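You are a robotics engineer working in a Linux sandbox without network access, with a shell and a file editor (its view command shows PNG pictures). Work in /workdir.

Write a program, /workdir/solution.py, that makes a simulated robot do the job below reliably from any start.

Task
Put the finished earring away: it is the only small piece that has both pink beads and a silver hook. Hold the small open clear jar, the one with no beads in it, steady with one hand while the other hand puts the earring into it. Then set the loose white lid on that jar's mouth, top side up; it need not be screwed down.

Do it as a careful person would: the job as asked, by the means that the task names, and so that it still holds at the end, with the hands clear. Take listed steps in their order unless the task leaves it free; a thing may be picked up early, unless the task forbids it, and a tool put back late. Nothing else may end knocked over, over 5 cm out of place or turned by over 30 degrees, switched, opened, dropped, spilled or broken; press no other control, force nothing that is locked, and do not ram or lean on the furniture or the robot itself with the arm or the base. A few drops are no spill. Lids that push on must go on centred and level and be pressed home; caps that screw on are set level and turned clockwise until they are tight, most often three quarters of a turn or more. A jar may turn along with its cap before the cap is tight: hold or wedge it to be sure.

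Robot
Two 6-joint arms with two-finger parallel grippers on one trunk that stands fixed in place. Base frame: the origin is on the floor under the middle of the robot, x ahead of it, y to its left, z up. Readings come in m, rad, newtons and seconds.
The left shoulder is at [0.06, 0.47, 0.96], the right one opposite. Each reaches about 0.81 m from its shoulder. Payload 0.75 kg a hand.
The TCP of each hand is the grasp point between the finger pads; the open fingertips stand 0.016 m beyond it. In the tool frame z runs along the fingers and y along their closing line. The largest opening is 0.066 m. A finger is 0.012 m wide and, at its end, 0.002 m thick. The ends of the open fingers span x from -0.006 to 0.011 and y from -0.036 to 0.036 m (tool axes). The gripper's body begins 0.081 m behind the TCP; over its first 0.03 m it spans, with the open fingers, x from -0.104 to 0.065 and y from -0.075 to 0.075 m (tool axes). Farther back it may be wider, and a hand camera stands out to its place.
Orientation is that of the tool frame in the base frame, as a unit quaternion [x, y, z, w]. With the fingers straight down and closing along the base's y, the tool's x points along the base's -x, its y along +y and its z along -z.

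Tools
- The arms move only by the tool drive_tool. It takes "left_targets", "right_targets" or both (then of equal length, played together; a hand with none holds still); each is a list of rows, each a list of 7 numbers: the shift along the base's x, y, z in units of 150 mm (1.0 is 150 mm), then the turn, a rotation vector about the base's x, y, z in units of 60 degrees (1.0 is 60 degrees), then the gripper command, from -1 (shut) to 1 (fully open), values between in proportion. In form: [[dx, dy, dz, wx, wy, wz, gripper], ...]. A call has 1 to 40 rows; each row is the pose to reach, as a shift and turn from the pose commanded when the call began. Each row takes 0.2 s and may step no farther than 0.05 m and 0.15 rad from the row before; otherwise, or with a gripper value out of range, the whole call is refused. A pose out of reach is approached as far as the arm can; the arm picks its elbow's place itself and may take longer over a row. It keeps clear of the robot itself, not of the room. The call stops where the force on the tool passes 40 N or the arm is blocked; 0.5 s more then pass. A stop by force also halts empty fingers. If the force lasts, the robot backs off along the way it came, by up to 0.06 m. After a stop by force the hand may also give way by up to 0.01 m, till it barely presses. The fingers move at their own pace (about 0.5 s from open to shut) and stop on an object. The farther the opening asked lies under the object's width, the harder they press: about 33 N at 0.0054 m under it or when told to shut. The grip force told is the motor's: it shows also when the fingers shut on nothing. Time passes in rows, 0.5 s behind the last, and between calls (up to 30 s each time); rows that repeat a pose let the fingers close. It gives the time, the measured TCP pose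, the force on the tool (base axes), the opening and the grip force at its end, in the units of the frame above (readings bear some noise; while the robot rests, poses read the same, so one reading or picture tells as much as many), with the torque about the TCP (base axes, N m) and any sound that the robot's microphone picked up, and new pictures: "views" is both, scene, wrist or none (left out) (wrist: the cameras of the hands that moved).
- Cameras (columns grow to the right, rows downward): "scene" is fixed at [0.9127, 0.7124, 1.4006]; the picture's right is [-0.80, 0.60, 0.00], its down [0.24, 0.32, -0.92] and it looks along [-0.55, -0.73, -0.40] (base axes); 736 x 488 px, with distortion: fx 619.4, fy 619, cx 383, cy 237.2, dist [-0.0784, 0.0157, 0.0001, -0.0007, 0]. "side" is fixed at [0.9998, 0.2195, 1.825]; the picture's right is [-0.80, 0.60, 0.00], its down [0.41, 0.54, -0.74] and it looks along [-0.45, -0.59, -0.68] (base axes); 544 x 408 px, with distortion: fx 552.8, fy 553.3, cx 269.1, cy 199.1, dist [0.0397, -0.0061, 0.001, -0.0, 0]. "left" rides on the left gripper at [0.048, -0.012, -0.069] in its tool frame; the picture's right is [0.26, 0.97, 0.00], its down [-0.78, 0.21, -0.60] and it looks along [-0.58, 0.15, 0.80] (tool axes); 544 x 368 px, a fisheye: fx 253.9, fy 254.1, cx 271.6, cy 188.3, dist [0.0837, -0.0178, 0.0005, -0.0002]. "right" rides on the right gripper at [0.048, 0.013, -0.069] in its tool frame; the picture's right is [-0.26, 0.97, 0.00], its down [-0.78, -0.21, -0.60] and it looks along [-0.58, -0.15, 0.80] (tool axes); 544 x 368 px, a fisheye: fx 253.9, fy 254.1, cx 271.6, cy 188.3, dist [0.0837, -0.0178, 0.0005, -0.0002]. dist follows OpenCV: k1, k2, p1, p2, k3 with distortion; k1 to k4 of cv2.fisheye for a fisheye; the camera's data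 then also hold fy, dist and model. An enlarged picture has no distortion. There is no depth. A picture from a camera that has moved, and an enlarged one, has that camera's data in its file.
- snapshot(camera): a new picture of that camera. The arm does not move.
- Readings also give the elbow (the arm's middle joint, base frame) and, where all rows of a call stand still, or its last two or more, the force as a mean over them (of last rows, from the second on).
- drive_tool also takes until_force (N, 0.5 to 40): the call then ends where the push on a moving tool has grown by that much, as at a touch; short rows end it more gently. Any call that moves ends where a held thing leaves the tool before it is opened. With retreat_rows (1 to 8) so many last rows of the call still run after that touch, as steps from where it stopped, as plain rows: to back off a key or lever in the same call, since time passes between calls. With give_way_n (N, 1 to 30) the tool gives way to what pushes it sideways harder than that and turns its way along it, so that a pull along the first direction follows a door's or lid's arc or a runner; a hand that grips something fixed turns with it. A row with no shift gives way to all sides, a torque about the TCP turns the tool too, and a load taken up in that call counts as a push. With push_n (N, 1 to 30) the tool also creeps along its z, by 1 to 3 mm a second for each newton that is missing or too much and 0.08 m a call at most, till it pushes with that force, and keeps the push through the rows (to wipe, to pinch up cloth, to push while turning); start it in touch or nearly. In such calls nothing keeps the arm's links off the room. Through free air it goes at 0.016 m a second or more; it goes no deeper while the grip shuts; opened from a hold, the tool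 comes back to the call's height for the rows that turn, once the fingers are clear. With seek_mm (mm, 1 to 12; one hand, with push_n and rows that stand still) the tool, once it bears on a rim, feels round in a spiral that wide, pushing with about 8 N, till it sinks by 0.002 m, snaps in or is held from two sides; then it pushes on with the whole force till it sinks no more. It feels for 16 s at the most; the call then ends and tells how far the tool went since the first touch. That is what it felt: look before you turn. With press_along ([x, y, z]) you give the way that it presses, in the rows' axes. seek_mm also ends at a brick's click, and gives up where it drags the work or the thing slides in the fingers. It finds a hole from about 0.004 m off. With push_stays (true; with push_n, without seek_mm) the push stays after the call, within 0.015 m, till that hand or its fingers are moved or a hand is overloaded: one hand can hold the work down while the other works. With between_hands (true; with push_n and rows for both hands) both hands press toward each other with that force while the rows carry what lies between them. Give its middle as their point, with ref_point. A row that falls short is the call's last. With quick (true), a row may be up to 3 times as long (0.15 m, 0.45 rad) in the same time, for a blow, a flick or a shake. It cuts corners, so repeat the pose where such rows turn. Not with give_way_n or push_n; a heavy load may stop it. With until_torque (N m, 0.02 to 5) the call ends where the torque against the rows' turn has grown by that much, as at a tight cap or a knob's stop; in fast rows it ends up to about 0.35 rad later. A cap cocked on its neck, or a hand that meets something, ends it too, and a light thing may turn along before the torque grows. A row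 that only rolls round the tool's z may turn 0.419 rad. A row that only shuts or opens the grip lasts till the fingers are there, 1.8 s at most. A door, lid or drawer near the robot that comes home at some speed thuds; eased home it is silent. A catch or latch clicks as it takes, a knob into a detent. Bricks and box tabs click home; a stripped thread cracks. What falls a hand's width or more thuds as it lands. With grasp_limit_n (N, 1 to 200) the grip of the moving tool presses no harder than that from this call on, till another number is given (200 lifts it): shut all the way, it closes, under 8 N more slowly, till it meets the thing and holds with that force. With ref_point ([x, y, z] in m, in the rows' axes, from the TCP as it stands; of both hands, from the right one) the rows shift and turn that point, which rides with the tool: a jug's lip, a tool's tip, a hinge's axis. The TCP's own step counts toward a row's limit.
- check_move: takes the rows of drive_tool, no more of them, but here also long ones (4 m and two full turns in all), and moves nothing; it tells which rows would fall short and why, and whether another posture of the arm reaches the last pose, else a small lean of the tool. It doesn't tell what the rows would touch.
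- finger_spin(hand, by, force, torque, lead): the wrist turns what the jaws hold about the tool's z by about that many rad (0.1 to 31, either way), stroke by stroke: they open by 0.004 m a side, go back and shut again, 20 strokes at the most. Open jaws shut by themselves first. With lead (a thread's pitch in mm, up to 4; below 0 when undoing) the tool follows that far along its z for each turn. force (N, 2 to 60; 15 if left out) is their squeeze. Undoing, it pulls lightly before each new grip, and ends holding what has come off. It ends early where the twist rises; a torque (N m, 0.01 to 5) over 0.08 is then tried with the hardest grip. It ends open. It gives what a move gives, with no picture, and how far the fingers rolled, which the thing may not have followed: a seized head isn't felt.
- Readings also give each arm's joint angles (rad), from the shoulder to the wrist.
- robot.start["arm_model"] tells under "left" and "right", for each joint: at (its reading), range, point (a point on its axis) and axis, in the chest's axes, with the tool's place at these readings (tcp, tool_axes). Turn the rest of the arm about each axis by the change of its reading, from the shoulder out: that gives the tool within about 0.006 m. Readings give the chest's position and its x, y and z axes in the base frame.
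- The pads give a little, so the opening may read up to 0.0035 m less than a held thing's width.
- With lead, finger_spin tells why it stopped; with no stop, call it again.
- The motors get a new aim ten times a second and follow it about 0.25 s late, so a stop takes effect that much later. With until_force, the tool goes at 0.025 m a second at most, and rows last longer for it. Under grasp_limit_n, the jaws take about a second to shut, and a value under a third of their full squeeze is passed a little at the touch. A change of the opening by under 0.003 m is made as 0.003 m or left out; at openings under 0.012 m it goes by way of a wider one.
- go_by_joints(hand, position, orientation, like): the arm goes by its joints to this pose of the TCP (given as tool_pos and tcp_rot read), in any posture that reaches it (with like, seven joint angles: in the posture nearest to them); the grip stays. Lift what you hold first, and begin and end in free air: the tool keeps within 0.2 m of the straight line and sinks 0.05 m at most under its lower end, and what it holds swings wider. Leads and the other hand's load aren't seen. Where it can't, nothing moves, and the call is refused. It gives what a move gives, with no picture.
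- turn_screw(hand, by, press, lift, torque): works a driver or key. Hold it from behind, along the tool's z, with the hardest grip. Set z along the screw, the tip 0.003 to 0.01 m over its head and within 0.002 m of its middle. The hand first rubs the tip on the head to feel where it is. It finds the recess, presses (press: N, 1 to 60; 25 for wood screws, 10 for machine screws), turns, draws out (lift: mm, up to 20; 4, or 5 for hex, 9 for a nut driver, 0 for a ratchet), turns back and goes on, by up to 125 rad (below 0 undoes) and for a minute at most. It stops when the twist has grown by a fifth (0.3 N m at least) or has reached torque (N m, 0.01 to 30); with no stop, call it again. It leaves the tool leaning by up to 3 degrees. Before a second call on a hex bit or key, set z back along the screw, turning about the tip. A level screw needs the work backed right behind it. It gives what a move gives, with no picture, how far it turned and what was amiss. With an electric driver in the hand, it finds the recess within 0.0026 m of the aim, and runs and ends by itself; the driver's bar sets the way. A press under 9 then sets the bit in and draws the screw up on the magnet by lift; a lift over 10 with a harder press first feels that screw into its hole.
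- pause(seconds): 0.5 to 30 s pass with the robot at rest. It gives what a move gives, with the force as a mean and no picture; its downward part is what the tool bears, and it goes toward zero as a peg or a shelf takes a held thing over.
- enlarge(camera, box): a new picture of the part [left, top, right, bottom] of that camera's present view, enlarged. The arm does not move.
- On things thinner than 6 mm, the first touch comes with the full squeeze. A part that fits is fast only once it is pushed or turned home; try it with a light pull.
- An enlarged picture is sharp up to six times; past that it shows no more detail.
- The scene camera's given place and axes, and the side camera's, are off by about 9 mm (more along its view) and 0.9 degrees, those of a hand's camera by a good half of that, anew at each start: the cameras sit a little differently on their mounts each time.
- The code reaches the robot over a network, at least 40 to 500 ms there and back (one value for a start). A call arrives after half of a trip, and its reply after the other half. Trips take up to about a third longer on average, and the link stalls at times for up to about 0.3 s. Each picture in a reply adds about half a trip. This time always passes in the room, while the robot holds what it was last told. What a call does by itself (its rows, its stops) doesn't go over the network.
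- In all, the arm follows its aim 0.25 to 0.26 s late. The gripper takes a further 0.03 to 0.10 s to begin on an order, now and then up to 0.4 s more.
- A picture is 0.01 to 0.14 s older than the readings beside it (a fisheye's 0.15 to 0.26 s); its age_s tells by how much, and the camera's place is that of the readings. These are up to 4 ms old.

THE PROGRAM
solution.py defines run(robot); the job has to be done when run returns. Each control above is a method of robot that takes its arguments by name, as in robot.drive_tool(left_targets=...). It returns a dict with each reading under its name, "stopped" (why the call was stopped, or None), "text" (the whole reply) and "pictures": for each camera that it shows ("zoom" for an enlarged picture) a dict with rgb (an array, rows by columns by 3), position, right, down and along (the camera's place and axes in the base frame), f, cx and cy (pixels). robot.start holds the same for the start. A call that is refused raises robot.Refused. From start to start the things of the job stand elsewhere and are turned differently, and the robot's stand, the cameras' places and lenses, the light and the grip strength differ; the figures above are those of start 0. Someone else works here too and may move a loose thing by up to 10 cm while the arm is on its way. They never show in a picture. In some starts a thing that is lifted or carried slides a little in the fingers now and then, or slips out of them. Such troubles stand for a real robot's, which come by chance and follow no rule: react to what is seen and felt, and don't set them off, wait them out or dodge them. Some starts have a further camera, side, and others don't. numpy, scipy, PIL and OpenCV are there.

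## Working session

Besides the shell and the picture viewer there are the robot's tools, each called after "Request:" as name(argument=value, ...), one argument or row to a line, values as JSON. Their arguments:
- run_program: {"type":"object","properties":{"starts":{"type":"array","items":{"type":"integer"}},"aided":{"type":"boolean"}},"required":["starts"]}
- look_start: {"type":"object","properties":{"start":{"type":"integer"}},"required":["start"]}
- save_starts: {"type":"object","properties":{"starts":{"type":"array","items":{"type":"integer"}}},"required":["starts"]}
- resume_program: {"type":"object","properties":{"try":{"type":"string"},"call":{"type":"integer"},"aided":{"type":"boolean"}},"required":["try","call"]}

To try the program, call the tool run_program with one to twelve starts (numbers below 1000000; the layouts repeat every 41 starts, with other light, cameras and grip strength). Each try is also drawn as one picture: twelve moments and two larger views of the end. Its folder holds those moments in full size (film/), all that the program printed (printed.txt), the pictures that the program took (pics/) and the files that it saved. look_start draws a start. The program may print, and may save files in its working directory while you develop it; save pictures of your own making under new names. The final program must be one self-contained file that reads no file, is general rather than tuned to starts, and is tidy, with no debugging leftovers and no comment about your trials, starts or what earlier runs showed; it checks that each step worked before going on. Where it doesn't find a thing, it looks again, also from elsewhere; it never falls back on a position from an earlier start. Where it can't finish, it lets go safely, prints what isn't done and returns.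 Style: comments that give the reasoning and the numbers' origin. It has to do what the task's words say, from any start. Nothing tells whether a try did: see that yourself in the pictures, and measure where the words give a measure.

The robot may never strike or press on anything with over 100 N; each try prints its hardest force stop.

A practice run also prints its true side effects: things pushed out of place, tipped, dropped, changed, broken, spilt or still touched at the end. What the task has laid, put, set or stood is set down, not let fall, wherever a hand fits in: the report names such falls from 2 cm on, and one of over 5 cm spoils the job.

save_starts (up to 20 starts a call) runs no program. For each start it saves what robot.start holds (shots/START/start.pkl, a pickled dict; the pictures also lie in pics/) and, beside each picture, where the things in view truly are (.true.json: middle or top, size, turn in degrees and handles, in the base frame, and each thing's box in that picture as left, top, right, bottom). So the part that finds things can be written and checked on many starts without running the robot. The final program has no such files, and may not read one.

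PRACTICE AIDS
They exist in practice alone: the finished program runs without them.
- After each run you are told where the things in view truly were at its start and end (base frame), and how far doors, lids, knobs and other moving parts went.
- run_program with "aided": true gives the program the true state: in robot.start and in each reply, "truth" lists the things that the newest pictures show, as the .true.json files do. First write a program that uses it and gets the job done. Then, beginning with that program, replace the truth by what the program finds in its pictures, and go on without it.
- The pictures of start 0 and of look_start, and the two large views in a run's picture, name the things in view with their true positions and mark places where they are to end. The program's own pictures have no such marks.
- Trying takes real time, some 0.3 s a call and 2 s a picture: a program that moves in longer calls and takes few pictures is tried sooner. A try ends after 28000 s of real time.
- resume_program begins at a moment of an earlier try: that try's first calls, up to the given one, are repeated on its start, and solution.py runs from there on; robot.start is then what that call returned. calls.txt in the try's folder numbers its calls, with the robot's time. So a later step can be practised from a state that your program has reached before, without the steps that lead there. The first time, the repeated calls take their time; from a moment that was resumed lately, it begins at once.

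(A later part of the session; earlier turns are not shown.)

```bash
cd /workdir && python -c "
import pickle,json,numpy as np
for i in range(30):
    s=pickle.load(open(f'shots/{i}/start.pkl','rb'))
    th={}
    for c in s['pictures']:
        for t in json.load(open(f'shots/{i}/pics/000_{c}.true.json'))['things']:
            th.setdefault(t['name'],[t,[]])
            if 'box' in t: th[t['name']][1].append(c)
    print(i,list(s['pictures']),s['left_tool_pos'],s['right_tool_pos'],s['chest position'], s['pictures']['scene']['position'], s['pictures']['scene']['rgb'].shape, s['pictures']['scene']['f'])
    for n,(t,c) in th.items(): print('    ',n,{k:v for k,v in t.items() if k not in ('name','box')},c)
"
```

```text
0 ['scene', 'right', 'left', 'side'] [0.3958, 0.4699, 1.0364] [0.3015, -0.4002, 1.0733] [0.0, -0.0001, 0.9601] [0.9127 0.7124 1.4006] (488, 736, 3) 619.4
     spare bead jar {'centre': [0.465, -0.595, 0.789], 'size': [0.046, 0.046, 0.058], 'yaw': -135.0, 'tilt': 0, 'foot_top_z': [0.76, 0.818]} ['scene', 'right', 'side']
     jar lid {'centre': [0.636, -0.537, 0.766], 'size': [0.045, 0.045, 0.012], 'yaw': -135.0, 'tilt': 0, 'foot_top_z': [0.76, 0.772]} ['scene', 'right', 'side']
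1 ['scene', 'right', 'left', 'side'] [0.3509, 0.0476, 1.002] [0.3084, -0.1741, 1.1174] [-0.0001, 0.0001, 0.9601] [ 0.0788 -0.7005  1.2038] (488, 736, 3) 619.4
     spare bead jar {'centre': [0.401, -0.109, 0.789], 'size': [0.046, 0.046, 0.058], 'yaw': -35.0, 'tilt': 0, 'foot_top_z': [0.76, 0.818]} ['scene', 'right', 'left', 'side']
     bead earring {'centre': [0.504, -0.204, 0.761], 'size': [0.023, 0.022, 0.004], 'yaw': -105.0, 'tilt': 5, 'foot_top_z': [0.758, 0.764]} ['scene']
     jar lid {'centre': [0.48, 0.12, 0.766], 'size': [0.045, 0.045, 0.012], 'yaw': -90.0, 'tilt': 0, 'foot_top_z': [0.76, 0.772]} ['scene', 'right', 'left', 'side']
     round-nose pliers handle {'centre': [0.582, -0.105, 0.766], 'moves': 'turns', 'axis': [0.0, 0.0, 1.0], 'pivot': [0.597, -0.075, 0.766], 'now': -0.0, 'shut_open': [0.0, 15.0]} ['scene', 'right', 'left', 'side']
     bead drop {'centre': [0.488, -0.202, 0.763], 'moves': 'turns', 'axis': [0.08, -0.02, 1.0], 'pivot': [0.494, -0.208, 0.762], 'now': -60.6, 'shut_open': [-125.0, 125.0]} ['scene', 'side']
     round-nose pliers {'centre': [0.607, -0.102, 0.766], 'size': [0.129, 0.033, 0.012], 'yaw': -90.0, 'tilt': 0, 'foot_top_z': [0.76, 0.772]} ['scene', 'right', 'left', 'side']
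2 ['scene', 'right', 'left', 'side'] [0.3294, 0.1308, 1.0035] [0.328, -0.133, 1.0035] [0.0001, 0.0001, 0.9599] [0.5926 0.6941 1.1372] (488, 736, 3) 584.0
     spare bead jar {'centre': [0.467, -0.026, 0.789], 'size': [0.046, 0.046, 0.058], 'yaw': -57.0, 'tilt': 0, 'foot_top_z': [0.76, 0.818]} ['scene', 'right', 'side']
     jar lid {'centre': [0.43, 0.17, 0.766], 'size': [0.045, 0.045, 0.012], 'yaw': -90.0, 'tilt': 0, 'foot_top_z': [0.76, 0.772]} ['scene', 'right', 'left', 'side']
     bead drop {'centre': [0.521, -0.184, 0.763], 'moves': 'turns', 'axis': [-0.06, -0.06, 1.0], 'pivot': [0.513, -0.186, 0.762], 'now': -60.6, 'shut_open': [-125.0, 125.0]} ['scene', 'side']
     round-nose pliers handle {'centre': [0.532, -0.055, 0.766], 'moves': 'turns', 'axis': [0.0, 0.0, 1.0], 'pivot': [0.547, -0.025, 0.766], 'now': -0.0, 'shut_open': [0.0, 15.0]} ['scene', 'right', 'side']
     round-nose pliers {'centre': [0.557, -0.052, 0.766], 'size': [0.129, 0.033, 0.012], 'yaw': -90.0, 'tilt': 0, 'foot_top_z': [0.76, 0.772]} ['scene', 'right', 'side']
     ear hook {'centre': [0.593, 0.205, 0.761], 'size': [0.023, 0.017, 0.004], 'yaw': -35.0, 'tilt': 6, 'foot_top_z': [0.758, 0.764]} ['scene', 'scene', 'scene', 'scene', 'scene', 'scene']
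     sorting dish {'centre': [0.6, -0.2, 0.772], 'size': [0.08, 0.078, 0.023], 'yaw': -90.0, 'tilt': 0, 'foot_top_z': [0.76, 0.783]} ['scene', 'right', 'right', 'left', 'side', 'side']
     bead link {'centre': [0.622, 0.113, 0.763], 'size': [0.006, 0.019, 0.006], 'yaw': 66.0, 'tilt': 7, 'foot_top_z': [0.759, 0.767]} ['scene', 'scene', 'scene']
3 ['scene', 'right', 'left', 'side'] [0.3404, 0.0978, 1.0034] [0.3705, -0.2632, 1.0382] [-0.0001, 0.0001, 0.9598] [ 0.4967 -0.7333  1.0806] (488, 736, 3) 588.7
     spare bead jar {'centre': [0.442, -0.079, 0.789], 'size': [0.046, 0.046, 0.058], 'yaw': 125.0, 'tilt': 0, 'foot_top_z': [0.76, 0.818]} ['scene', 'right', 'left', 'side']
     bead earring {'centre': [0.407, -0.15, 0.761], 'size': [0.023, 0.022, 0.004], 'yaw': 1.0, 'tilt': 5, 'foot_top_z': [0.758, 0.764]} ['scene', 'left', 'side']
     jar lid {'centre': [0.38, 0.12, 0.766], 'size': [0.045, 0.045, 0.012], 'yaw': -90.0, 'tilt': 0, 'foot_top_z': [0.76, 0.772]} ['scene', 'right', 'left', 'side']
     bead drop {'centre': [0.41, -0.166, 0.763], 'moves': 'turns', 'axis': [0.0, 0.08, 1.0], 'pivot': [0.414, -0.159, 0.762], 'now': -60.6, 'shut_open': [-125.0, 125.0]} ['scene', 'left', 'side']
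     ear hook {'centre': [0.542, 0.155, 0.761], 'size': [0.023, 0.017, 0.004], 'yaw': -35.0, 'tilt': 6, 'foot_top_z': [0.758, 0.764]} ['side', 'side', 'side', 'side', 'side', 'side']
     sorting dish {'centre': [0.55, -0.25, 0.772], 'size': [0.08, 0.078, 0.023], 'yaw': -90.0, 'tilt': 0, 'foot_top_z': [0.76, 0.783]} ['scene', 'right']
     bead link {'centre': [0.572, 0.063, 0.763], 'size': [0.006, 0.019, 0.006], 'yaw': 66.0, 'tilt': 7, 'foot_top_z': [0.759, 0.767]} ['scene', 'scene', 'side']
     round-nose pliers handle {'centre': [0.482, -0.105, 0.766], 'moves': 'turns', 'axis': [0.0, 0.0, 1.0], 'pivot': [0.497, -0.075, 0.766], 'now': -0.0, 'shut_open': [0.0, 15.0]} ['scene', 'right', 'side']
     round-nose pliers {'centre': [0.507, -0.101, 0.766], 'size': [0.129, 0.033, 0.012], 'yaw': -90.0, 'tilt': 0, 'foot_top_z': [0.76, 0.772]} ['scene', 'right', 'side']
     steel bangle {'centre': [0.6, -0.335, 0.762], 'size': [0.068, 0.068, 0.006], 'yaw': -90.0, 'tilt': 0, 'foot_top_z': [0.759, 0.765]} ['right']
4 ['scene', 'right', 'left', 'side'] [0.2615, 0.1264, 1.0839] [0.2825, -0.0644, 1.0445] [-0.0002, -0.0003, 0.9598] [ 0.2162 -0.5739  1.1991] (488, 736, 3) 619.4
     spare bead jar {'centre': [0.348, -0.017, 0.789], 'size': [0.046, 0.046, 0.058], 'yaw': -85.0, 'tilt': 0, 'foot_top_z': [0.76, 0.818]} ['scene', 'right', 'left', 'side']
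     bead earring {'centre': [0.41, -0.003, 0.761], 'size': [0.023, 0.022, 0.004], 'yaw': -180.0, 'tilt': 5, 'foot_top_z': [0.758, 0.764]} ['scene']
     jar lid {'centre': [0.38, 0.22, 0.766], 'size': [0.045, 0.045, 0.012], 'yaw': -90.0, 'tilt': 0, 'foot_top_z': [0.76, 0.772]} ['scene', 'right', 'left', 'side']
     bead drop {'centre': [0.408, 0.013, 0.763], 'moves': 'turns', 'axis': [0.0, -0.08, 1.0], 'pivot': [0.404, 0.006, 0.762], 'now': -60.6, 'shut_open': [-125.0, 125.0]} ['scene', 'side']
     round-nose pliers handle {'centre': [0.482, -0.005, 0.766], 'moves': 'turns', 'axis': [0.0, 0.0, 1.0], 'pivot': [0.497, 0.025, 0.766], 'now': -0.0, 'shut_open': [0.0, 15.0]} ['scene', 'right', 'side']
     round-nose pliers {'centre': [0.507, -0.001, 0.766], 'size': [0.129, 0.033, 0.012], 'yaw': -90.0, 'tilt': 0, 'foot_top_z': [0.76, 0.772]} ['scene', 'right', 'side']
     sorting dish {'centre': [0.55, -0.15, 0.772], 'size': [0.08, 0.078, 0.023], 'yaw': -90.0, 'tilt': 0, 'foot_top_z': [0.76, 0.783]} ['scene', 'right', 'side']
     bead link {'centre': [0.572, 0.163, 0.763], 'size': [0.006, 0.019, 0.006], 'yaw': 66.0, 'tilt': 7, 'foot_top_z': [0.759, 0.767]} ['scene']
5 ['scene', 'right', 'left', 'side'] [0.3582, 0.2174, 1.0721] [0.3435, -0.086, 1.0027] [0.0001, 0.0001, 0.9599] [0.7596 0.6163 1.0854] (488, 736, 3) 536.8
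     spare bead jar {'centre': [0.479, 0.096, 0.789], 'size': [0.046, 0.046, 0.058], 'yaw': -142.0, 'tilt': 0, 'foot_top_z': [0.76, 0.818]} ['scene', 'left', 'side']
     bead earring {'centre': [0.439, -0.156, 0.761], 'size': [0.023, 0.022, 0.004], 'yaw': -146.0, 'tilt': 5, 'foot_top_z': [0.758, 0.764]} ['side']
     jar lid {'centre': [0.53, 0.17, 0.766], 'size': [0.045, 0.045, 0.012], 'yaw': -90.0, 'tilt': 0, 'foot_top_z': [0.76, 0.772]} ['scene', 'left', 'side']
     bead drop {'centre': [0.428, -0.144, 0.763], 'moves': 'turns', 'axis': [0.04, -0.07, 1.0], 'pivot': [0.428, -0.153, 0.762], 'now': -60.6, 'shut_open': [-125.0, 125.0]} ['left', 'side']
     round-nose pliers handle {'centre': [0.632, -0.055, 0.766], 'moves': 'turns', 'axis': [0.0, 0.0, 1.0], 'pivot': [0.647, -0.025, 0.766], 'now': -0.0, 'shut_open': [0.0, 15.0]} ['scene', 'right']
     round-nose pliers {'centre': [0.657, -0.052, 0.766], 'size': [0.129, 0.033, 0.012], 'yaw': -90.0, 'tilt': 0, 'foot_top_z': [0.76, 0.772]} ['scene', 'right']
     sorting dish {'centre': [0.7, -0.2, 0.772], 'size': [0.08, 0.078, 0.023], 'yaw': -90.0, 'tilt': 0, 'foot_top_z': [0.76, 0.783]} ['scene', 'right']
6 ['scene', 'right', 'left', 'side'] [0.3135, 0.1661, 1.1077] [0.3345, -0.1155, 1.0037] [-0.0002, -0.0001, 0.9601] [0.803  0.4876 1.0586] (488, 736, 3) 551.6
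     spare bead jar {'centre': [0.381, 0.073, 0.789], 'size': [0.046, 0.046, 0.058], 'yaw': 116.0, 'tilt': 0, 'foot_top_z': [0.76, 0.818]} ['scene', 'right', 'left', 'side']
     bead earring {'centre': [0.386, -0.083, 0.761], 'size': [0.023, 0.022, 0.004], 'yaw': -149.0, 'tilt': 5, 'foot_top_z': [0.758, 0.764]} ['side']
     jar lid {'centre': [0.38, 0.17, 0.766], 'size': [0.045, 0.045, 0.012], 'yaw': -90.0, 'tilt': 0, 'foot_top_z': [0.76, 0.772]} ['scene', 'right', 'left', 'side']
     bead drop {'centre': [0.375, -0.07, 0.763], 'moves': 'turns', 'axis': [0.04, -0.07, 1.0], 'pivot': [0.375, -0.078, 0.762], 'now': -60.6, 'shut_open': [-125.0, 125.0]} ['scene', 'side']
     round-nose pliers handle {'centre': [0.482, -0.055, 0.766], 'moves': 'turns', 'axis': [0.0, 0.0, 1.0], 'pivot': [0.497, -0.025, 0.766], 'now': -0.0, 'shut_open': [0.0, 15.0]} ['scene', 'right', 'left', 'side']
     round-nose pliers {'centre': [0.507, -0.051, 0.766], 'size': [0.129, 0.033, 0.012], 'yaw': -90.0, 'tilt': 0, 'foot_top_z': [0.76, 0.772]} ['scene', 'right', 'left']
     sorting dish {'centre': [0.55, -0.2, 0.772], 'size': [0.08, 0.078, 0.023], 'yaw': -90.0, 'tilt': 0, 'foot_top_z': [0.76, 0.783]} ['scene', 'right', 'left']
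     ear hook {'centre': [0.571, 0.07, 0.761], 'size': [0.017, 0.017, 0.004], 'yaw': 9.0, 'tilt': 9, 'foot_top_z': [0.757, 0.765]} ['scene', 'scene', 'scene', 'scene', 'scene']
     steel bangle {'centre': [0.6, -0.285, 0.762], 'size': [0.068, 0.068, 0.006], 'yaw': -90.0, 'tilt': 0, 'foot_top_z': [0.759, 0.765]} ['scene', 'right', 'left']
     bead link {'centre': [0.572, 0.113, 0.763], 'size': [0.006, 0.019, 0.006], 'yaw': 66.0, 'tilt': 7, 'foot_top_z': [0.759, 0.767]} ['scene']
     brass bangle {'centre': [0.57, -0.37, 0.762], 'size': [0.068, 0.068, 0.006], 'yaw': -90.0, 'tilt': 0, 'foot_top_z': [0.759, 0.765]} ['scene', 'right', 'left']
     flat-nose pliers {'centre': [0.689, -0.014, 0.765], 'size': [0.103, 0.094, 0.01], 'yaw': -90.0, 'tilt': 1, 'foot_top_z': [0.759, 0.771]} ['scene', 'right', 'left']
7 ['scene', 'right', 'left', 'side'] [0.3253, 0.1412, 1.0283] [0.3342, -0.1171, 1.0496] [0.0, -0.0, 0.96] [0.5325 0.6578 1.1352] (488, 736, 3) 600.4
     spare bead jar {'centre': [0.342, 0.024, 0.789], 'size': [0.046, 0.046, 0.058], 'yaw': 150.0, 'tilt': 0, 'foot_top_z': [0.76, 0.818]} ['scene', 'right', 'left', 'side']
     bead earring {'centre': [0.281, -0.094, 0.761], 'size': [0.023, 0.022, 0.004], 'yaw': 158.0, 'tilt': 5, 'foot_top_z': [0.758, 0.764]} ['left']
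     jar lid {'centre': [0.38, 0.17, 0.766], 'size': [0.045, 0.045, 0.012], 'yaw': -90.0, 'tilt': 0, 'foot_top_z': [0.76, 0.772]} ['scene', 'right', 'left', 'side']
     bead drop {'centre': [0.284, -0.079, 0.763], 'moves': 'turns', 'axis': [-0.03, -0.08, 1.0], 'pivot': [0.278, -0.083, 0.762], 'now': -60.6, 'shut_open': [-125.0, 125.0]} ['right', 'left', 'side']
     round-nose pliers handle {'centre': [0.482, -0.055, 0.766], 'moves': 'turns', 'axis': [0.0, 0.0, 1.0], 'pivot': [0.497, -0.025, 0.766], 'now': -0.0, 'shut_open': [0.0, 15.0]} ['scene', 'right']
     round-nose pliers {'centre': [0.507, -0.051, 0.766], 'size': [0.129, 0.033, 0.012], 'yaw': -90.0, 'tilt': 0, 'foot_top_z': [0.76, 0.772]} ['scene', 'right', 'side']
     ear hook {'centre': [0.555, 0.126, 0.761], 'size': [0.021, 0.017, 0.004], 'yaw': -29.0, 'tilt': 6, 'foot_top_z': [0.758, 0.764]} ['scene', 'scene', 'scene', 'scene', 'scene', 'side', 'side', 'side', 'side']
     sorting dish {'centre': [0.55, -0.2, 0.772], 'size': [0.08, 0.078, 0.023], 'yaw': -90.0, 'tilt': 0, 'foot_top_z': [0.76, 0.783]} ['scene', 'right']
     bead link {'centre': [0.572, 0.113, 0.763], 'size': [0.006, 0.019, 0.006], 'yaw': 66.0, 'tilt': 7, 'foot_top_z': [0.759, 0.767]} ['scene', 'scene', 'side', 'side']
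8 ['scene', 'right', 'left', 'side'] [0.3322, 0.1232, 1.0036] [0.3022, -0.1856, 1.09] [-0.0002, -0.0002, 0.9599] [ 0.7925 -0.5459  1.1285] (488, 736, 3) 542.4
     spare bead jar {'centre': [0.319, -0.076, 0.789], 'size': [0.046, 0.046, 0.058], 'yaw': -57.0, 'tilt': 0, 'foot_top_z': [0.76, 0.818]} ['scene', 'right', 'left', 'side']
     bead earring {'centre': [0.485, -0.119, 0.761], 'size': [0.023, 0.022, 0.004], 'yaw': 128.0, 'tilt': 5, 'foot_top_z': [0.758, 0.764]} ['scene']
     jar lid {'centre': [0.43, 0.07, 0.766], 'size': [0.045, 0.045, 0.012], 'yaw': -90.0, 'tilt': 0, 'foot_top_z': [0.76, 0.772]} ['scene', 'right', 'left', 'side']
     bead drop {'centre': [0.496, -0.107, 0.763], 'moves': 'turns', 'axis': [-0.07, -0.05, 1.0], 'pivot': [0.487, -0.108, 0.762], 'now': -60.6, 'shut_open': [-125.0, 125.0]} ['scene', 'side']
     sorting dish {'centre': [0.58, 0.28, 0.772], 'size': [0.08, 0.078, 0.023], 'yaw': -90.0, 'tilt': 0, 'foot_top_z': [0.76, 0.783]} ['scene', 'right', 'left']
     bead link {'centre': [0.622, 0.013, 0.763], 'size': [0.006, 0.019, 0.006], 'yaw': 66.0, 'tilt': 7, 'foot_top_z': [0.759, 0.767]} ['scene', 'scene', 'scene', 'scene', 'scene', 'scene']
     round-nose pliers handle {'centre': [0.532, -0.155, 0.766], 'moves': 'turns', 'axis': [0.0, 0.0, 1.0], 'pivot': [0.547, -0.125, 0.766], 'now': -0.0, 'shut_open': [0.0, 15.0]} ['scene', 'right', 'side']
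     ear hook {'centre': [0.62, -0.005, 0.761], 'size': [0.019, 0.018, 0.004], 'yaw': -92.0, 'tilt': 6, 'foot_top_z': [0.758, 0.764]} ['scene', 'scene', 'scene']
     round-nose pliers {'centre': [0.557, -0.152, 0.766], 'size': [0.129, 0.033, 0.012], 'yaw': -90.0, 'tilt': 0, 'foot_top_z': [0.76, 0.772]} ['scene', 'right', 'side']
9 ['scene', 'right', 'left', 'side'] [0.359, 0.2155, 1.0495] [0.2727, -0.0997, 1.0821] [0.0001, -0.0001, 0.9599] [ 0.8713 -0.2345  1.0579] (488, 736, 3) 580.3
     spare bead jar {'centre': [0.358, 0.065, 0.789], 'size': [0.046, 0.046, 0.058], 'yaw': 154.0, 'tilt': 0, 'foot_top_z': [0.76, 0.818]} ['scene', 'right', 'left', 'side']
     bead earring {'centre': [0.272, -0.096, 0.761], 'size': [0.023, 0.022, 0.004], 'yaw': 47.0, 'tilt': 5, 'foot_top_z': [0.758, 0.764]} ['scene', 'left']
     jar lid {'centre': [0.38, 0.17, 0.766], 'size': [0.045, 0.045, 0.012], 'yaw': -90.0, 'tilt': 0, 'foot_top_z': [0.76, 0.772]} ['scene', 'right', 'left', 'side']
     bead drop {'centre': [0.286, -0.105, 0.763], 'moves': 'turns', 'axis': [-0.06, 0.06, 1.0], 'pivot': [0.284, -0.097, 0.762], 'now': -60.6, 'shut_open': [-125.0, 125.0]} ['scene', 'left']
     head pin {'centre': [0.518, 0.264, 0.761], 'size': [0.002, 0.041, 0.002], 'yaw': 160.0, 'tilt': 1, 'foot_top_z': [0.76, 0.762]} ['scene', 'scene', 'scene', 'scene', 'scene', 'scene', 'scene', 'scene', 'scene', 'scene']
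     ear hook {'centre': [0.542, 0.205, 0.761], 'size': [0.023, 0.017, 0.004], 'yaw': -35.0, 'tilt': 6, 'foot_top_z': [0.758, 0.764]} ['scene', 'scene']
10 ['scene', 'right', 'left', 'side'] [0.3519, 0.0443, 1.0341] [0.3599, -0.2136, 1.0545] [-0.0003, -0.0, 0.9599] [0.7369 0.6053 1.1399] (488, 736, 3) 590.2
< truncated lines 89-195 >
...[0.76, 0.783]} ['scene', 'right', 'left']
     ear hook {'centre': [0.571, 0.019, 0.761], 'size': [0.017, 0.017, 0.004], 'yaw': 9.0, 'tilt': 9, 'foot_top_z': [0.757, 0.765]} ['scene', 'scene', 'scene', 'scene', 'scene']
     bead link {'centre': [0.572, 0.063, 0.763], 'size': [0.006, 0.019, 0.006], 'yaw': 66.0, 'tilt': 7, 'foot_top_z': [0.759, 0.767]} ['scene', 'side', 'side', 'side']
     flat-nose pliers handle {'centre': [0.684, -0.025, 0.764], 'moves': 'turns', 'axis': [0.02, 0.01, 1.0], 'pivot': [0.711, -0.032, 0.764], 'now': -0.0, 'shut_open': [0.0, 24.0]} ['scene', 'right', 'side']
21 ['scene', 'right', 'left', 'side'] [0.3505, 0.2286, 1.0808] [0.3416, -0.0926, 1.0031] [0.0001, 0.0, 0.96] [0.5126 0.7495 1.0902] (488, 736, 3) 548.5
     spare bead jar {'centre': [0.465, 0.106, 0.789], 'size': [0.046, 0.046, 0.058], 'yaw': 159.0, 'tilt': 0, 'foot_top_z': [0.76, 0.818]} ['scene', 'right', 'left', 'side']
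     bead earring {'centre': [0.395, -0.078, 0.761], 'size': [0.023, 0.022, 0.004], 'yaw': -114.0, 'tilt': 5, 'foot_top_z': [0.758, 0.764]} ['side']
     jar lid {'centre': [0.48, 0.22, 0.766], 'size': [0.045, 0.045, 0.012], 'yaw': -90.0, 'tilt': 0, 'foot_top_z': [0.76, 0.772]} ['scene', 'right', 'left', 'side']
     bead drop {'centre': [0.38, -0.074, 0.763], 'moves': 'turns', 'axis': [0.07, -0.04, 1.0], 'pivot': [0.384, -0.08, 0.762], 'now': -60.6, 'shut_open': [-125.0, 125.0]} ['left', 'side']
     round-nose pliers handle {'centre': [0.582, -0.005, 0.766], 'moves': 'turns', 'axis': [0.0, 0.0, 1.0], 'pivot': [0.597, 0.025, 0.766], 'now': -0.0, 'shut_open': [0.0, 15.0]} ['scene', 'right']
     round-nose pliers {'centre': [0.607, -0.001, 0.766], 'size': [0.129, 0.033, 0.012], 'yaw': -90.0, 'tilt': 0, 'foot_top_z': [0.76, 0.772]} ['scene', 'right']
     sorting dish {'centre': [0.65, -0.15, 0.772], 'size': [0.08, 0.078, 0.023], 'yaw': -90.0, 'tilt': 0, 'foot_top_z': [0.76, 0.783]} ['scene', 'right']
     head pin {'centre': [0.618, 0.314, 0.761], 'size': [0.002, 0.041, 0.002], 'yaw': 160.0, 'tilt': 1, 'foot_top_z': [0.76, 0.762]} ['scene']
     ear hook {'centre': [0.642, 0.255, 0.761], 'size': [0.023, 0.017, 0.004], 'yaw': -35.0, 'tilt': 6, 'foot_top_z': [0.758, 0.764]} ['scene', 'scene', 'side']
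22 ['scene', 'right', 'left', 'side'] [0.2839, 0.0599, 1.0617] [0.3135, -0.1651, 1.0809] [0.0001, 0.0001, 0.96] [ 0.6528 -0.5988  1.1286] (488, 736, 3) 535.4
     spare bead jar {'centre': [0.475, -0.089, 0.789], 'size': [0.046, 0.046, 0.058], 'yaw': 51.0, 'tilt': 0, 'foot_top_z': [0.76, 0.818]} ['scene', 'right', 'side']
     bead earring {'centre': [0.406, -0.151, 0.761], 'size': [0.023, 0.022, 0.004], 'yaw': -164.0, 'tilt': 5, 'foot_top_z': [0.758, 0.764]} ['scene']
     jar lid {'centre': [0.43, 0.17, 0.766], 'size': [0.045, 0.045, 0.012], 'yaw': -90.0, 'tilt': 0, 'foot_top_z': [0.76, 0.772]} ['scene', 'right', 'left', 'side']
     bead drop {'centre': [0.4, -0.136, 0.763], 'moves': 'turns', 'axis': [0.02, -0.08, 1.0], 'pivot': [0.397, -0.144, 0.762], 'now': -60.6, 'shut_open': [-125.0, 125.0]} ['scene', 'side']
     round-nose pliers handle {'centre': [0.532, -0.055, 0.766], 'moves': 'turns', 'axis': [0.0, 0.0, 1.0], 'pivot': [0.547, -0.025, 0.766], 'now': -0.0, 'shut_open': [0.0, 15.0]} ['scene', 'right', 'left', 'side']
     round-nose pliers {'centre': [0.557, -0.052, 0.766], 'size': [0.129, 0.033, 0.012], 'yaw': -90.0, 'tilt': 0, 'foot_top_z': [0.76, 0.772]} ['scene', 'right', 'left', 'side']
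     sorting dish {'centre': [0.6, -0.2, 0.772], 'size': [0.08, 0.078, 0.023], 'yaw': -90.0, 'tilt': 0, 'foot_top_z': [0.76, 0.783]} ['scene', 'right', 'side']
23 ['scene', 'right', 'left', 'side'] [0.3336, 0.117, 1.0033] [0.3097, -0.172, 1.1179] [-0.0001, -0.0, 0.9601] [ 0.8275 -0.4694  1.1121] (488, 736, 3) 574.4
     spare bead jar {'centre': [0.48, -0.085, 0.789], 'size': [0.046, 0.046, 0.058], 'yaw': 61.0, 'tilt': 0, 'foot_top_z': [0.76, 0.818]} ['scene', 'right', 'left', 'side']
     bead earring {'centre': [0.411, -0.058, 0.761], 'size': [0.023, 0.022, 0.004], 'yaw': -110.0, 'tilt': 5, 'foot_top_z': [0.758, 0.764]} ['scene']
     jar lid {'centre': [0.43, 0.12, 0.766], 'size': [0.045, 0.045, 0.012], 'yaw': -90.0, 'tilt': 0, 'foot_top_z': [0.76, 0.772]} ['scene', 'right', 'left', 'side']
     bead drop {'centre': [0.396, -0.055, 0.763], 'moves': 'turns', 'axis': [0.08, -0.03, 1.0], 'pivot': [0.401, -0.061, 0.762], 'now': -60.6, 'shut_open': [-125.0, 125.0]} ['scene', 'left', 'side']
     ear hook {'centre': [0.593, 0.155, 0.761], 'size': [0.023, 0.017, 0.004], 'yaw': -35.0, 'tilt': 6, 'foot_top_z': [0.758, 0.764]} ['scene', 'scene', 'scene', 'scene', 'scene', 'scene', 'scene', 'side', 'side']
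     bead link {'centre': [0.622, 0.063, 0.763], 'size': [0.006, 0.019, 0.006], 'yaw': 66.0, 'tilt': 7, 'foot_top_z': [0.759, 0.767]} ['scene', 'scene']
     round-nose pliers handle {'centre': [0.532, -0.105, 0.766], 'moves': 'turns', 'axis': [0.0, 0.0, 1.0], 'pivot': [0.547, -0.075, 0.766], 'now': -0.0, 'shut_open': [0.0, 15.0]} ['scene', 'right', 'side']
     round-nose pliers {'centre': [0.557, -0.102, 0.766], 'size': [0.129, 0.033, 0.012], 'yaw': -90.0, 'tilt': 0, 'foot_top_z': [0.76, 0.772]} ['scene', 'right', 'side']
     sorting dish {'centre': [0.58, 0.33, 0.772], 'size': [0.08, 0.078, 0.023], 'yaw': -90.0, 'tilt': 0, 'foot_top_z': [0.76, 0.783]} ['scene', 'right', 'left']
24 ['scene', 'right', 'left', 'side'] [0.3459, 0.2353, 1.0954] [0.2876, -0.038, 1.0584] [-0.0, -0.0001, 0.96] [ 0.6013 -0.8625  1.2218] (488, 736, 3) 619.4
     spare bead jar {'centre': [0.45, 0.087, 0.789], 'size': [0.046, 0.046, 0.058], 'yaw': 48.0, 'tilt': 0, 'foot_top_z': [0.76, 0.818]} ['scene', 'right', 'left', 'side']
     jar lid {'centre': [0.38, 0.17, 0.766], 'size': [0.045, 0.045, 0.012], 'yaw': -90.0, 'tilt': 0, 'foot_top_z': [0.76, 0.772]} ['scene', 'right', 'left', 'side']
     bead drop {'centre': [0.349, -0.018, 0.763], 'moves': 'turns', 'axis': [0.07, 0.05, 1.0], 'pivot': [0.357, -0.017, 0.762], 'now': -60.6, 'shut_open': [-125.0, 125.0]} ['scene', 'left', 'side']
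     round-nose pliers handle {'centre': [0.482, -0.055, 0.766], 'moves': 'turns', 'axis': [0.0, 0.0, 1.0], 'pivot': [0.497, -0.025, 0.766], 'now': -0.0, 'shut_open': [0.0, 15.0]} ['scene', 'right', 'left', 'side']
     round-nose pliers {'centre': [0.507, -0.051, 0.766], 'size': [0.129, 0.033, 0.012], 'yaw': -90.0, 'tilt': 0, 'foot_top_z': [0.76, 0.772]} ['scene', 'right', 'left', 'side']
     sorting dish {'centre': [0.53, 0.38, 0.772], 'size': [0.08, 0.078, 0.023], 'yaw': -90.0, 'tilt': 0, 'foot_top_z': [0.76, 0.783]} ['scene', 'scene', 'right', 'right', 'left', 'left', 'side', 'side']
     bead link {'centre': [0.572, 0.113, 0.763], 'size': [0.006, 0.019, 0.006], 'yaw': 66.0, 'tilt': 7, 'foot_top_z': [0.759, 0.767]} ['scene', 'side']
25 ['scene', 'right', 'left', 'side'] [0.3381, 0.1056, 1.0037] [0.3514, -0.2273, 1.0468] [0.0002, 0.0001, 0.9601] [ 0.9022 -0.4627  1.0732] (488, 736, 3) 545.5
     spare bead jar {'centre': [0.336, -0.029, 0.789], 'size': [0.046, 0.046, 0.058], 'yaw': 97.0, 'tilt': 0, 'foot_top_z': [0.76, 0.818]} ['scene', 'right', 'left', 'side']
     bead earring {'centre': [0.497, -0.13, 0.761], 'size': [0.023, 0.022, 0.004], 'yaw': -157.0, 'tilt': 5, 'foot_top_z': [0.758, 0.764]} ['scene', 'side']
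     jar lid {'centre': [0.43, 0.07, 0.766], 'size': [0.045, 0.045, 0.012], 'yaw': -90.0, 'tilt': 0, 'foot_top_z': [0.76, 0.772]} ['scene', 'right', 'left', 'side']
     bead drop {'centre': [0.488, -0.116, 0.763], 'moves': 'turns', 'axis': [0.03, -0.08, 1.0], 'pivot': [0.487, -0.124, 0.762], 'now': -60.6, 'shut_open': [-125.0, 125.0]} ['scene', 'side']
     round-nose pliers handle {'centre': [0.532, -0.155, 0.766], 'moves': 'turns', 'axis': [0.0, 0.0, 1.0], 'pivot': [0.547, -0.125, 0.766], 'now': -0.0, 'shut_open': [0.0, 15.0]} ['scene', 'right', 'left', 'side']
     round-nose pliers {'centre': [0.557, -0.152, 0.766], 'size': [0.129, 0.033, 0.012], 'yaw': -90.0, 'tilt': 0, 'foot_top_z': [0.76, 0.772]} ['scene', 'right', 'side']
     ear hook {'centre': [0.605, 0.026, 0.761], 'size': [0.021, 0.017, 0.004], 'yaw': -29.0, 'tilt': 6, 'foot_top_z': [0.758, 0.764]} ['scene', 'scene', 'scene', 'scene', 'scene', 'scene']
     sorting dish {'centre': [0.58, 0.28, 0.772], 'size': [0.08, 0.078, 0.023], 'yaw': -90.0, 'tilt': 0, 'foot_top_z': [0.76, 0.783]} ['scene', 'scene', 'right', 'right', 'left', 'side']
     bead link {'centre': [0.622, 0.013, 0.763], 'size': [0.006, 0.019, 0.006], 'yaw': 66.0, 'tilt': 7, 'foot_top_z': [0.759, 0.767]} ['scene']
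     faceted bead {'centre': [0.663, 0.167, 0.762], 'size': [0.006, 0.006, 0.006], 'yaw': 67.0, 'tilt': 59, 'foot_top_z': [0.759, 0.766]} ['scene']
26 ['scene', 'right', 'left', 'side'] [0.339, 0.1025, 1.0033] [0.3422, -0.2403, 1.0813] [0.0001, -0.0, 0.9601] [ 0.4775 -0.687   1.2076] (488, 736, 3) 619.4
     spare bead jar {'centre': [0.445, -0.078, 0.789], 'size': [0.046, 0.046, 0.058], 'yaw': 129.0, 'tilt': 0, 'foot_top_z': [0.76, 0.818]} ['scene', 'right', 'left', 'side']
     bead earring {'centre': [0.369, -0.115, 0.761], 'size': [0.023, 0.022, 0.004], 'yaw': -176.0, 'tilt': 5, 'foot_top_z': [0.758, 0.764]} ['scene']
     jar lid {'centre': [0.38, 0.07, 0.766], 'size': [0.045, 0.045, 0.012], 'yaw': -90.0, 'tilt': 0, 'foot_top_z': [0.76, 0.772]} ['scene', 'right', 'left', 'side']
     head pin {'centre': [0.518, 0.164, 0.761], 'size': [0.002, 0.041, 0.002], 'yaw': 160.0, 'tilt': 1, 'foot_top_z': [0.76, 0.762]} ['side', 'side', 'side', 'side', 'side', 'side']
     ear hook {'centre': [0.543, 0.105, 0.761], 'size': [0.023, 0.017, 0.004], 'yaw': -35.0, 'tilt': 6, 'foot_top_z': [0.758, 0.764]} ['scene', 'scene', 'side']
     bead drop {'centre': [0.366, -0.1, 0.763], 'moves': 'turns', 'axis': [0.0, -0.08, 1.0], 'pivot': [0.362, -0.107, 0.762], 'now': -60.6, 'shut_open': [-125.0, 125.0]} ['scene', 'right', 'left', 'side']
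     bead link {'centre': [0.572, 0.013, 0.763], 'size': [0.006, 0.019, 0.006], 'yaw': 66.0, 'tilt': 7, 'foot_top_z': [0.759, 0.767]} ['scene']
     sorting dish {'centre': [0.53, 0.28, 0.772], 'size': [0.08, 0.078, 0.023], 'yaw': -90.0, 'tilt': 0, 'foot_top_z': [0.76, 0.783]} ['scene', 'right', 'left']
     round-nose pliers handle {'centre': [0.482, -0.155, 0.766], 'moves': 'turns', 'axis': [0.0, 0.0, 1.0], 'pivot': [0.497, -0.125, 0.766], 'now': -0.0, 'shut_open': [0.0, 15.0]} ['scene', 'right', 'left', 'side']
27 ['scene', 'right', 'left', 'side'] [0.3476, 0.068, 1.0348] [0.3394, -0.2441, 1.0853] [-0.0003, -0.0001, 0.96] [ 0.0885 -0.6867  1.1571] (488, 736, 3) 619.4
     spare bead jar {'centre': [0.483, -0.119, 0.789], 'size': [0.046, 0.046, 0.058], 'yaw': -6.0, 'tilt': 0, 'foot_top_z': [0.76, 0.818]} ['scene', 'right', 'left', 'side']
     bead earring {'centre': [0.476, -0.173, 0.761], 'size': [0.023, 0.022, 0.004], 'yaw': 93.0, 'tilt': 5, 'foot_top_z': [0.758, 0.764]} ['scene', 'side']
     jar lid {'centre': [0.43, 0.07, 0.766], 'size': [0.045, 0.045, 0.012], 'yaw': -90.0, 'tilt': 0, 'foot_top_z': [0.76, 0.772]} ['scene', 'right', 'left', 'side']
     bead drop {'centre': [0.491, -0.17, 0.763], 'moves': 'turns', 'axis': [-0.08, 0.0, 1.0], 'pivot': [0.484, -0.166, 0.762], 'now': -60.6, 'shut_open': [-125.0, 125.0]} ['scene', 'side']
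     head pin {'centre': [0.568, 0.164, 0.761], 'size': [0.002, 0.041, 0.002], 'yaw': 160.0, 'tilt': 1, 'foot_top_z': [0.76, 0.762]} ['side', 'side', 'side', 'side', 'side', 'side']
     round-nose pliers handle {'centre': [0.532, -0.155, 0.766], 'moves': 'turns', 'axis': [0.0, 0.0, 1.0], 'pivot': [0.547, -0.125, 0.766], 'now': -0.0, 'shut_open': [0.0, 15.0]} ['scene', 'right', 'left', 'side']
     bead link {'centre': [0.622, 0.013, 0.763], 'size': [0.006, 0.019, 0.006], 'yaw': 66.0, 'tilt': 7, 'foot_top_z': [0.759, 0.767]} ['scene']
     round-nose pliers {'centre': [0.557, -0.152, 0.766], 'size': [0.129, 0.033, 0.012], 'yaw': -90.0, 'tilt': 0, 'foot_top_z': [0.76, 0.772]} ['scene', 'right', 'side']
     sorting dish {'centre': [0.58, 0.28, 0.772], 'size': [0.08, 0.078, 0.023], 'yaw': -90.0, 'tilt': 0, 'foot_top_z': [0.76, 0.783]} ['scene', 'scene', 'right', 'right', 'left', 'left', 'side']
28 ['scene', 'right', 'left', 'side'] [0.341, 0.0957, 1.0268] [0.2655, -0.1163, 1.0922] [-0.0001, 0.0001, 0.96] [0.2666 0.7305 1.1283] (488, 736, 3) 619.4
     spare bead jar {'centre': [0.476, -0.03, 0.789], 'size': [0.046, 0.046, 0.058], 'yaw': 163.0, 'tilt': 0, 'foot_top_z': [0.76, 0.818]} ['scene', 'right', 'side']
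     bead earring {'centre': [0.508, -0.191, 0.761], 'size': [0.023, 0.022, 0.004], 'yaw': 24.0, 'tilt': 5, 'foot_top_z': [0.758, 0.764]} ['side']
     jar lid {'centre': [0.43, 0.17, 0.766], 'size': [0.045, 0.045, 0.012], 'yaw': -90.0, 'tilt': 0, 'foot_top_z': [0.76, 0.772]} ['scene', 'right', 'left', 'side']
     round-nose pliers handle {'centre': [0.532, -0.055, 0.766], 'moves': 'turns', 'axis': [0.0, 0.0, 1.0], 'pivot': [0.547, -0.025, 0.766], 'now': -0.0, 'shut_open': [0.0, 15.0]} ['scene', 'right', 'left', 'side']
     ear hook {'centre': [0.605, 0.126, 0.761], 'size': [0.021, 0.017, 0.004], 'yaw': -29.0, 'tilt': 6, 'foot_top_z': [0.758, 0.764]} ['scene', 'scene', 'scene']
     round-nose pliers {'centre': [0.557, -0.052, 0.766], 'size': [0.129, 0.033, 0.012], 'yaw': -90.0, 'tilt': 0, 'foot_top_z': [0.76, 0.772]} ['scene', 'right', 'side']
     bead link {'centre': [0.622, 0.113, 0.763], 'size': [0.006, 0.019, 0.006], 'yaw': 66.0, 'tilt': 7, 'foot_top_z': [0.759, 0.767]} ['scene']
     head pin {'centre': [0.568, 0.264, 0.761], 'size': [0.002, 0.041, 0.002], 'yaw': 160.0, 'tilt': 1, 'foot_top_z': [0.76, 0.762]} ['scene', 'scene', 'scene', 'scene', 'scene', 'scene', 'scene']
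29 ['scene', 'right', 'left', 'side'] [0.2729, 0.0999, 1.0793] [0.2795, -0.0779, 1.0601] [-0.0001, 0.0002, 0.9601] [ 0.8555 -0.4259  1.0723] (488, 736, 3) 540.2
     spare bead jar {'centre': [0.337, 0.024, 0.789], 'size': [0.046, 0.046, 0.058], 'yaw': 119.0, 'tilt': 0, 'foot_top_z': [0.76, 0.818]} ['scene', 'right', 'left', 'side']
     bead earring {'centre': [0.41, -0.155, 0.761], 'size': [0.023, 0.022, 0.004], 'yaw': -83.0, 'tilt': 5, 'foot_top_z': [0.758, 0.764]} ['scene']
     jar lid {'centre': [0.43, 0.17, 0.766], 'size': [0.045, 0.045, 0.012], 'yaw': -90.0, 'tilt': 0, 'foot_top_z': [0.76, 0.772]} ['scene', 'right', 'left', 'side']
     bead drop {'centre': [0.394, -0.16, 0.763], 'moves': 'turns', 'axis': [0.08, 0.01, 1.0], 'pivot': [0.402, -0.163, 0.762], 'now': -60.6, 'shut_open': [-125.0, 125.0]} ['scene', 'side']
     round-nose pliers handle {'centre': [0.532, -0.055, 0.766], 'moves': 'turns', 'axis': [0.0, 0.0, 1.0], 'pivot': [0.547, -0.025, 0.766], 'now': -0.0, 'shut_open': [0.0, 15.0]} ['scene', 'right', 'side']
     round-nose pliers {'centre': [0.557, -0.052, 0.766], 'size': [0.129, 0.033, 0.012], 'yaw': -90.0, 'tilt': 0, 'foot_top_z': [0.76, 0.772]} ['scene', 'right', 'left', 'side']
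```

Request:
save_starts(
  starts=[30,31,32,33,34,35,36,37,38,39,40,41,42,82],
)

```text
shots/30: start.pkl, pics/000_scene.true.json, pics/000_right.true.json, pics/000_left.true.json, pics/000_side.true.json
shots/31: start.pkl, pics/000_scene.true.json, pics/000_right.true.json, pics/000_left.true.json, pics/000_side.true.json
shots/32: start.pkl, pics/000_scene.true.json, pics/000_right.true.json, pics/000_left.true.json, pics/000_side.true.json
shots/33: start.pkl, pics/000_scene.true.json, pics/000_right.true.json, pics/000_left.true.json, pics/000_side.true.json
shots/34: start.pkl, pics/000_scene.true.json, pics/000_right.true.json, pics/000_left.true.json, pics/000_side.true.json
shots/35: start.pkl, pics/000_scene.true.json, pics/000_right.true.json, pics/000_left.true.json, pics/000_side.true.json
shots/36: start.pkl, pics/000_scene.true.json, pics/000_right.true.json, pics/000_left.true.json, pics/000_side.true.json
shots/37: start.pkl, pics/000_scene.true.json, pics/000_right.true.json, pics/000_left.true.json, pics/000_side.true.json
shots/38: start.pkl, pics/000_scene.true.json, pics/000_right.true.json, pics/000_left.true.json, pics/000_side.true.json
shots/39: start.pkl, pics/000_scene.true.json, pics/000_right.true.json, pics/000_left.true.json, pics/000_side.true.json
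shots/40: start.pkl, pics/000_scene.true.json, pics/000_right.true.json, pics/000_left.true.json, pics/000_side.true.json
shots/41: start.pkl, pics/000_scene.true.json, pics/000_right.true.json, pics/000_left.true.json, pics/000_side.true.json
shots/42: start.pkl, pics/000_scene.true.json, pics/000_right.true.json, pics/000_left.true.json, pics/000_side.true.json
shots/82: start.pkl, pics/000_scene.true.json, pics/000_right.true.json, pics/000_left.true.json, pics/000_side.true.json
```

```bash
cd /workdir && mkdir -p dev && cat > dev/summ.py <<'E'
import pickle,json,numpy as np,os
for i in sorted(int(x) for x in os.listdir('shots')):
    s=pickle.load(open(f'shots/{i}/start.pkl','rb'))
    th={}
    for c in s['pictures']:
        for t in json.load(open(f'shots/{i}/pics/000_{c}.true.json'))['things']:
            th.setdefault(t['name'],t)
    g=lambda n:(th[n]['centre'][:2] if n in th else None)
    print(i,'side' in s['pictures'],'jar',g('spare bead jar'),'lid',g('jar lid'),'ear',g('bead earring'),'drop',g('bead drop'),'pl',g('round-nose pliers'),'cam',s['pictures']['scene']['position'].round(2), th['jar lid']['foot_top_z'])
E
python dev/summ.py
```

```text
0 True jar [0.465, -0.595] lid [0.636, -0.537] ear None drop None pl None cam [0.91 0.71 1.4 ] [0.76, 0.772]
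1 True jar [0.401, -0.109] lid [0.48, 0.12] ear [0.504, -0.204] drop [0.488, -0.202] pl [0.607, -0.102] cam [ 0.08 -0.7   1.2 ] [0.76, 0.772]
2 True jar [0.467, -0.026] lid [0.43, 0.17] ear None drop [0.521, -0.184] pl [0.557, -0.052] cam [0.59 0.69 1.14] [0.76, 0.772]
3 True jar [0.442, -0.079] lid [0.38, 0.12] ear [0.407, -0.15] drop [0.41, -0.166] pl [0.507, -0.101] cam [ 0.5  -0.73  1.08] [0.76, 0.772]
4 True jar [0.348, -0.017] lid [0.38, 0.22] ear [0.41, -0.003] drop [0.408, 0.013] pl [0.507, -0.001] cam [ 0.22 -0.57  1.2 ] [0.76, 0.772]
5 True jar [0.479, 0.096] lid [0.53, 0.17] ear [0.439, -0.156] drop [0.428, -0.144] pl [0.657, -0.052] cam [0.76 0.62 1.09] [0.76, 0.772]
6 True jar [0.381, 0.073] lid [0.38, 0.17] ear [0.386, -0.083] drop [0.375, -0.07] pl [0.507, -0.051] cam [0.8  0.49 1.06] [0.76, 0.772]
7 True jar [0.342, 0.024] lid [0.38, 0.17] ear [0.281, -0.094] drop [0.284, -0.079] pl [0.507, -0.051] cam [0.53 0.66 1.14] [0.76, 0.772]
8 True jar [0.319, -0.076] lid [0.43, 0.07] ear [0.485, -0.119] drop [0.496, -0.107] pl [0.557, -0.152] cam [ 0.79 -0.55  1.13] [0.76, 0.772]
9 True jar [0.358, 0.065] lid [0.38, 0.17] ear [0.272, -0.096] drop [0.286, -0.105] pl None cam [ 0.87 -0.23  1.06] [0.76, 0.772]
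10 True jar [0.451, -0.116] lid [0.48, 0.12] ear None drop [0.513, -0.215] pl [0.607, -0.102] cam [0.74 0.61 1.14] [0.76, 0.772]
11 True jar [0.315, 0.05] lid [0.38, 0.12] ear None drop [0.354, -0.077] pl [0.507, -0.101] cam [0.58 0.63 1.18] [0.76, 0.772]
12 True jar [0.354, 0.037] lid [0.38, 0.12] ear None drop [0.331, -0.043] pl [0.507, -0.102] cam [0.75 0.45 1.14] [0.76, 0.772]
13 True jar [0.418, -0.059] lid [0.43, 0.17] ear [0.434, -0.178] drop [0.44, -0.163] pl [0.557, -0.051] cam [-0.23 -0.45  1.21] [0.76, 0.772]
14 True jar [0.427, -0.083] lid [0.43, 0.17] ear [0.379, -0.213] drop [0.389, -0.226] pl [0.557, -0.052] cam [ 0.48 -0.73  1.08] [0.76, 0.772]
15 True jar [0.363, 0.063] lid [0.43, 0.12] ear [0.413, -0.094] drop [0.398, -0.097] pl [0.557, -0.102] cam [0.71 0.58 1.14] [0.76, 0.772]
16 True jar [0.346, -0.075] lid [0.38, 0.12] ear [0.386, -0.166] drop [0.378, -0.18] pl [0.507, -0.102] cam [ 0.66 -0.55  1.25] [0.76, 0.772]
17 True jar [0.385, 0.086] lid [0.43, 0.17] ear [0.436, -0.196] drop [0.449, -0.186] pl [0.557, -0.052] cam [ 0.48 -0.72  1.11] [0.76, 0.772]
18 True jar [0.445, -0.055] lid [0.38, 0.07] ear [0.335, -0.188] drop [0.35, -0.183] pl [0.507, -0.152] cam [0.79 0.39 1.13] [0.76, 0.772]
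19 True jar [0.341, 0.013] lid [0.38, 0.12] ear [0.347, -0.058] drop [0.334, -0.049] pl [0.507, -0.101] cam [-0.37 -0.7   1.37] [0.76, 0.772]
20 True jar [0.472, 0.027] lid [0.38, 0.12] ear [0.451, -0.071] drop [0.463, -0.082] pl [0.507, -0.102] cam [0.87 0.39 1.23] [0.76, 0.772]
21 True jar [0.465, 0.106] lid [0.48, 0.22] ear [0.395, -0.078] drop [0.38, -0.074] pl [0.607, -0.001] cam [0.51 0.75 1.09] [0.76, 0.772]
22 True jar [0.475, -0.089] lid [0.43, 0.17] ear [0.406, -0.151] drop [0.4, -0.136] pl [0.557, -0.052] cam [ 0.65 -0.6   1.13] [0.76, 0.772]
23 True jar [0.48, -0.085] lid [0.43, 0.12] ear [0.411, -0.058] drop [0.396, -0.055] pl [0.557, -0.102] cam [ 0.83 -0.47  1.11] [0.76, 0.772]
24 True jar [0.45, 0.087] lid [0.38, 0.17] ear None drop [0.349, -0.018] pl [0.507, -0.051] cam [ 0.6  -0.86  1.22] [0.76, 0.772]
25 True jar [0.336, -0.029] lid [0.43, 0.07] ear [0.497, -0.13] drop [0.488, -0.116] pl [0.557, -0.152] cam [ 0.9  -0.46  1.07] [0.76, 0.772]
26 True jar [0.445, -0.078] lid [0.38, 0.07] ear [0.369, -0.115] drop [0.366, -0.1] pl None cam [ 0.48 -0.69  1.21] [0.76, 0.772]
27 True jar [0.483, -0.119] lid [0.43, 0.07] ear [0.476, -0.173] drop [0.491, -0.17] pl [0.557, -0.152] cam [ 0.09 -0.69  1.16] [0.76, 0.772]
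28 True jar [0.476, -0.03] lid [0.43, 0.17] ear [0.508, -0.191] drop None pl [0.557, -0.052] cam [0.27 0.73 1.13] [0.76, 0.772]
29 True jar [0.337, 0.024] lid [0.43, 0.17] ear [0.41, -0.155] drop [0.394, -0.16] pl [0.557, -0.052] cam [ 0.86 -0.43  1.07] [0.76, 0.772]
30 True jar [0.381, -0.13] lid [0.38, 0.07] ear [0.437, -0.177] drop [0.434, -0.162] pl [0.507, -0.152] cam [-0.3  -0.44  1.1 ] [0.76, 0.772]
31 True jar [0.472, -0.056] lid [0.43, 0.12] ear [0.403, -0.062] drop [0.411, -0.048] pl [0.557, -0.102] cam [0.8  0.43 1.17] [0.76, 0.772]
32 True jar [0.508, 0.013] lid [0.43, 0.07] ear [0.314, -0.207] drop [0.3, -0.199] pl [0.557, -0.152] cam [ 0.29 -0.76  1.19] [0.76, 0.772]
33 True jar [0.322, 0.006] lid [0.38, 0.12] ear [0.315, -0.19] drop [0.313, -0.206] pl [0.507, -0.102] cam [ 0.23 -0.74  1.18] [0.76, 0.772]
34 True jar [0.417, -0.09] lid [0.48, 0.12] ear [0.494, -0.079] drop [0.492, -0.063] pl [0.607, -0.102] cam [-0.09  0.48  1.22] [0.76, 0.772]
35 True jar [0.36, 0.063] lid [0.43, 0.07] ear [0.419, -0.114] drop [0.422, -0.098] pl [0.557, -0.152] cam [0.91 0.36 1.17] [0.76, 0.772]
36 True jar [0.513, 0.065] lid [0.48, 0.22] ear [0.408, -0.159] drop [0.414, -0.144] pl [0.607, -0.002] cam [ 0.83 -0.51  1.07] [0.76, 0.772]
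37 True jar [0.511, -0.057] lid [0.48, 0.12] ear [0.375, -0.144] drop [0.39, -0.149] pl [0.607, -0.102] cam [ 0.8  -0.47  1.21] [0.76, 0.772]
38 True jar [0.352, -0.016] lid [0.43, 0.07] ear [0.335, -0.132] drop [0.351, -0.129] pl [0.557, -0.151] cam [ 0.65 -0.61  1.08] [0.76, 0.772]
39 True jar [0.378, -0.084] lid [0.38, 0.12] ear [0.314, -0.146] drop [0.323, -0.159] pl [0.507, -0.102] cam [0.18 0.68 1.09] [0.76, 0.772]
40 True jar [0.314, 0.026] lid [0.43, 0.17] ear None drop [0.455, -0.061] pl [0.557, -0.051] cam [0.63 0.67 1.08] [0.76, 0.772]
41 True jar [0.465, -0.595] lid [0.637, -0.537] ear None drop None pl None cam [0.78 0.34 1.13] [0.76, 0.772]
42 True jar [0.401, -0.109] lid [0.48, 0.12] ear None drop [0.488, -0.202] pl [0.607, -0.102] cam [ 0.78 -0.97  1.35] [0.76, 0.772]
82 True jar [0.465, -0.595] lid [0.636, -0.537] ear [0.413, -0.844] drop None pl None cam [-0.19 -1.08  1.31] [0.76, 0.772]
```

Request:
look_start(
  start=1,
)

```text
t: 0.0
left_tool_pos: [0.3509, 0.0476, 1.002]
left_tcp_rot: [0.001, 1.0, 0.006, -0.004]
left_force: [-0.8, 0.0, 0.1]
left_wrist_torque: [0.01, -0.02, 0.01]
left_gripper_width: 0.0659
left_grasp_force: 0.2
left_joint angles: [0.967, 0.593, 0.0, 0.89, 0.002, 1.674, 0.965]
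left_elbow: [0.1829, 0.291, 1.176]
right_tool_pos: [0.3084, -0.1741, 1.1174]
right_tcp_rot: [0.0, 1.0, -0.004, -0.003]
right_force: [0.0, -0.4, -0.2]
right_wrist_torque: [0.07, -0.02, 0.01]
right_gripper_width: 0.0659
right_grasp_force: 0.1
right_joint angles: [0.873, 0.126, 0.0, 1.22, 0.0, 1.808, 0.871]
right_elbow: [0.122, -0.3961, 1.2499]
chest position: [-0.0001, 0.0001, 0.9601]
chest axes: [[1.0, -0.0002, 0.0], [0.0002, 1.0, 0.0], [0.0, 0.0, 1.0]]
pictures: runs/004_start1/pics/000_scene.png, runs/004_start1/pics/000_right.png, runs/004_start1/pics/000_left.png, runs/004_start1/pics/000_side.png
```

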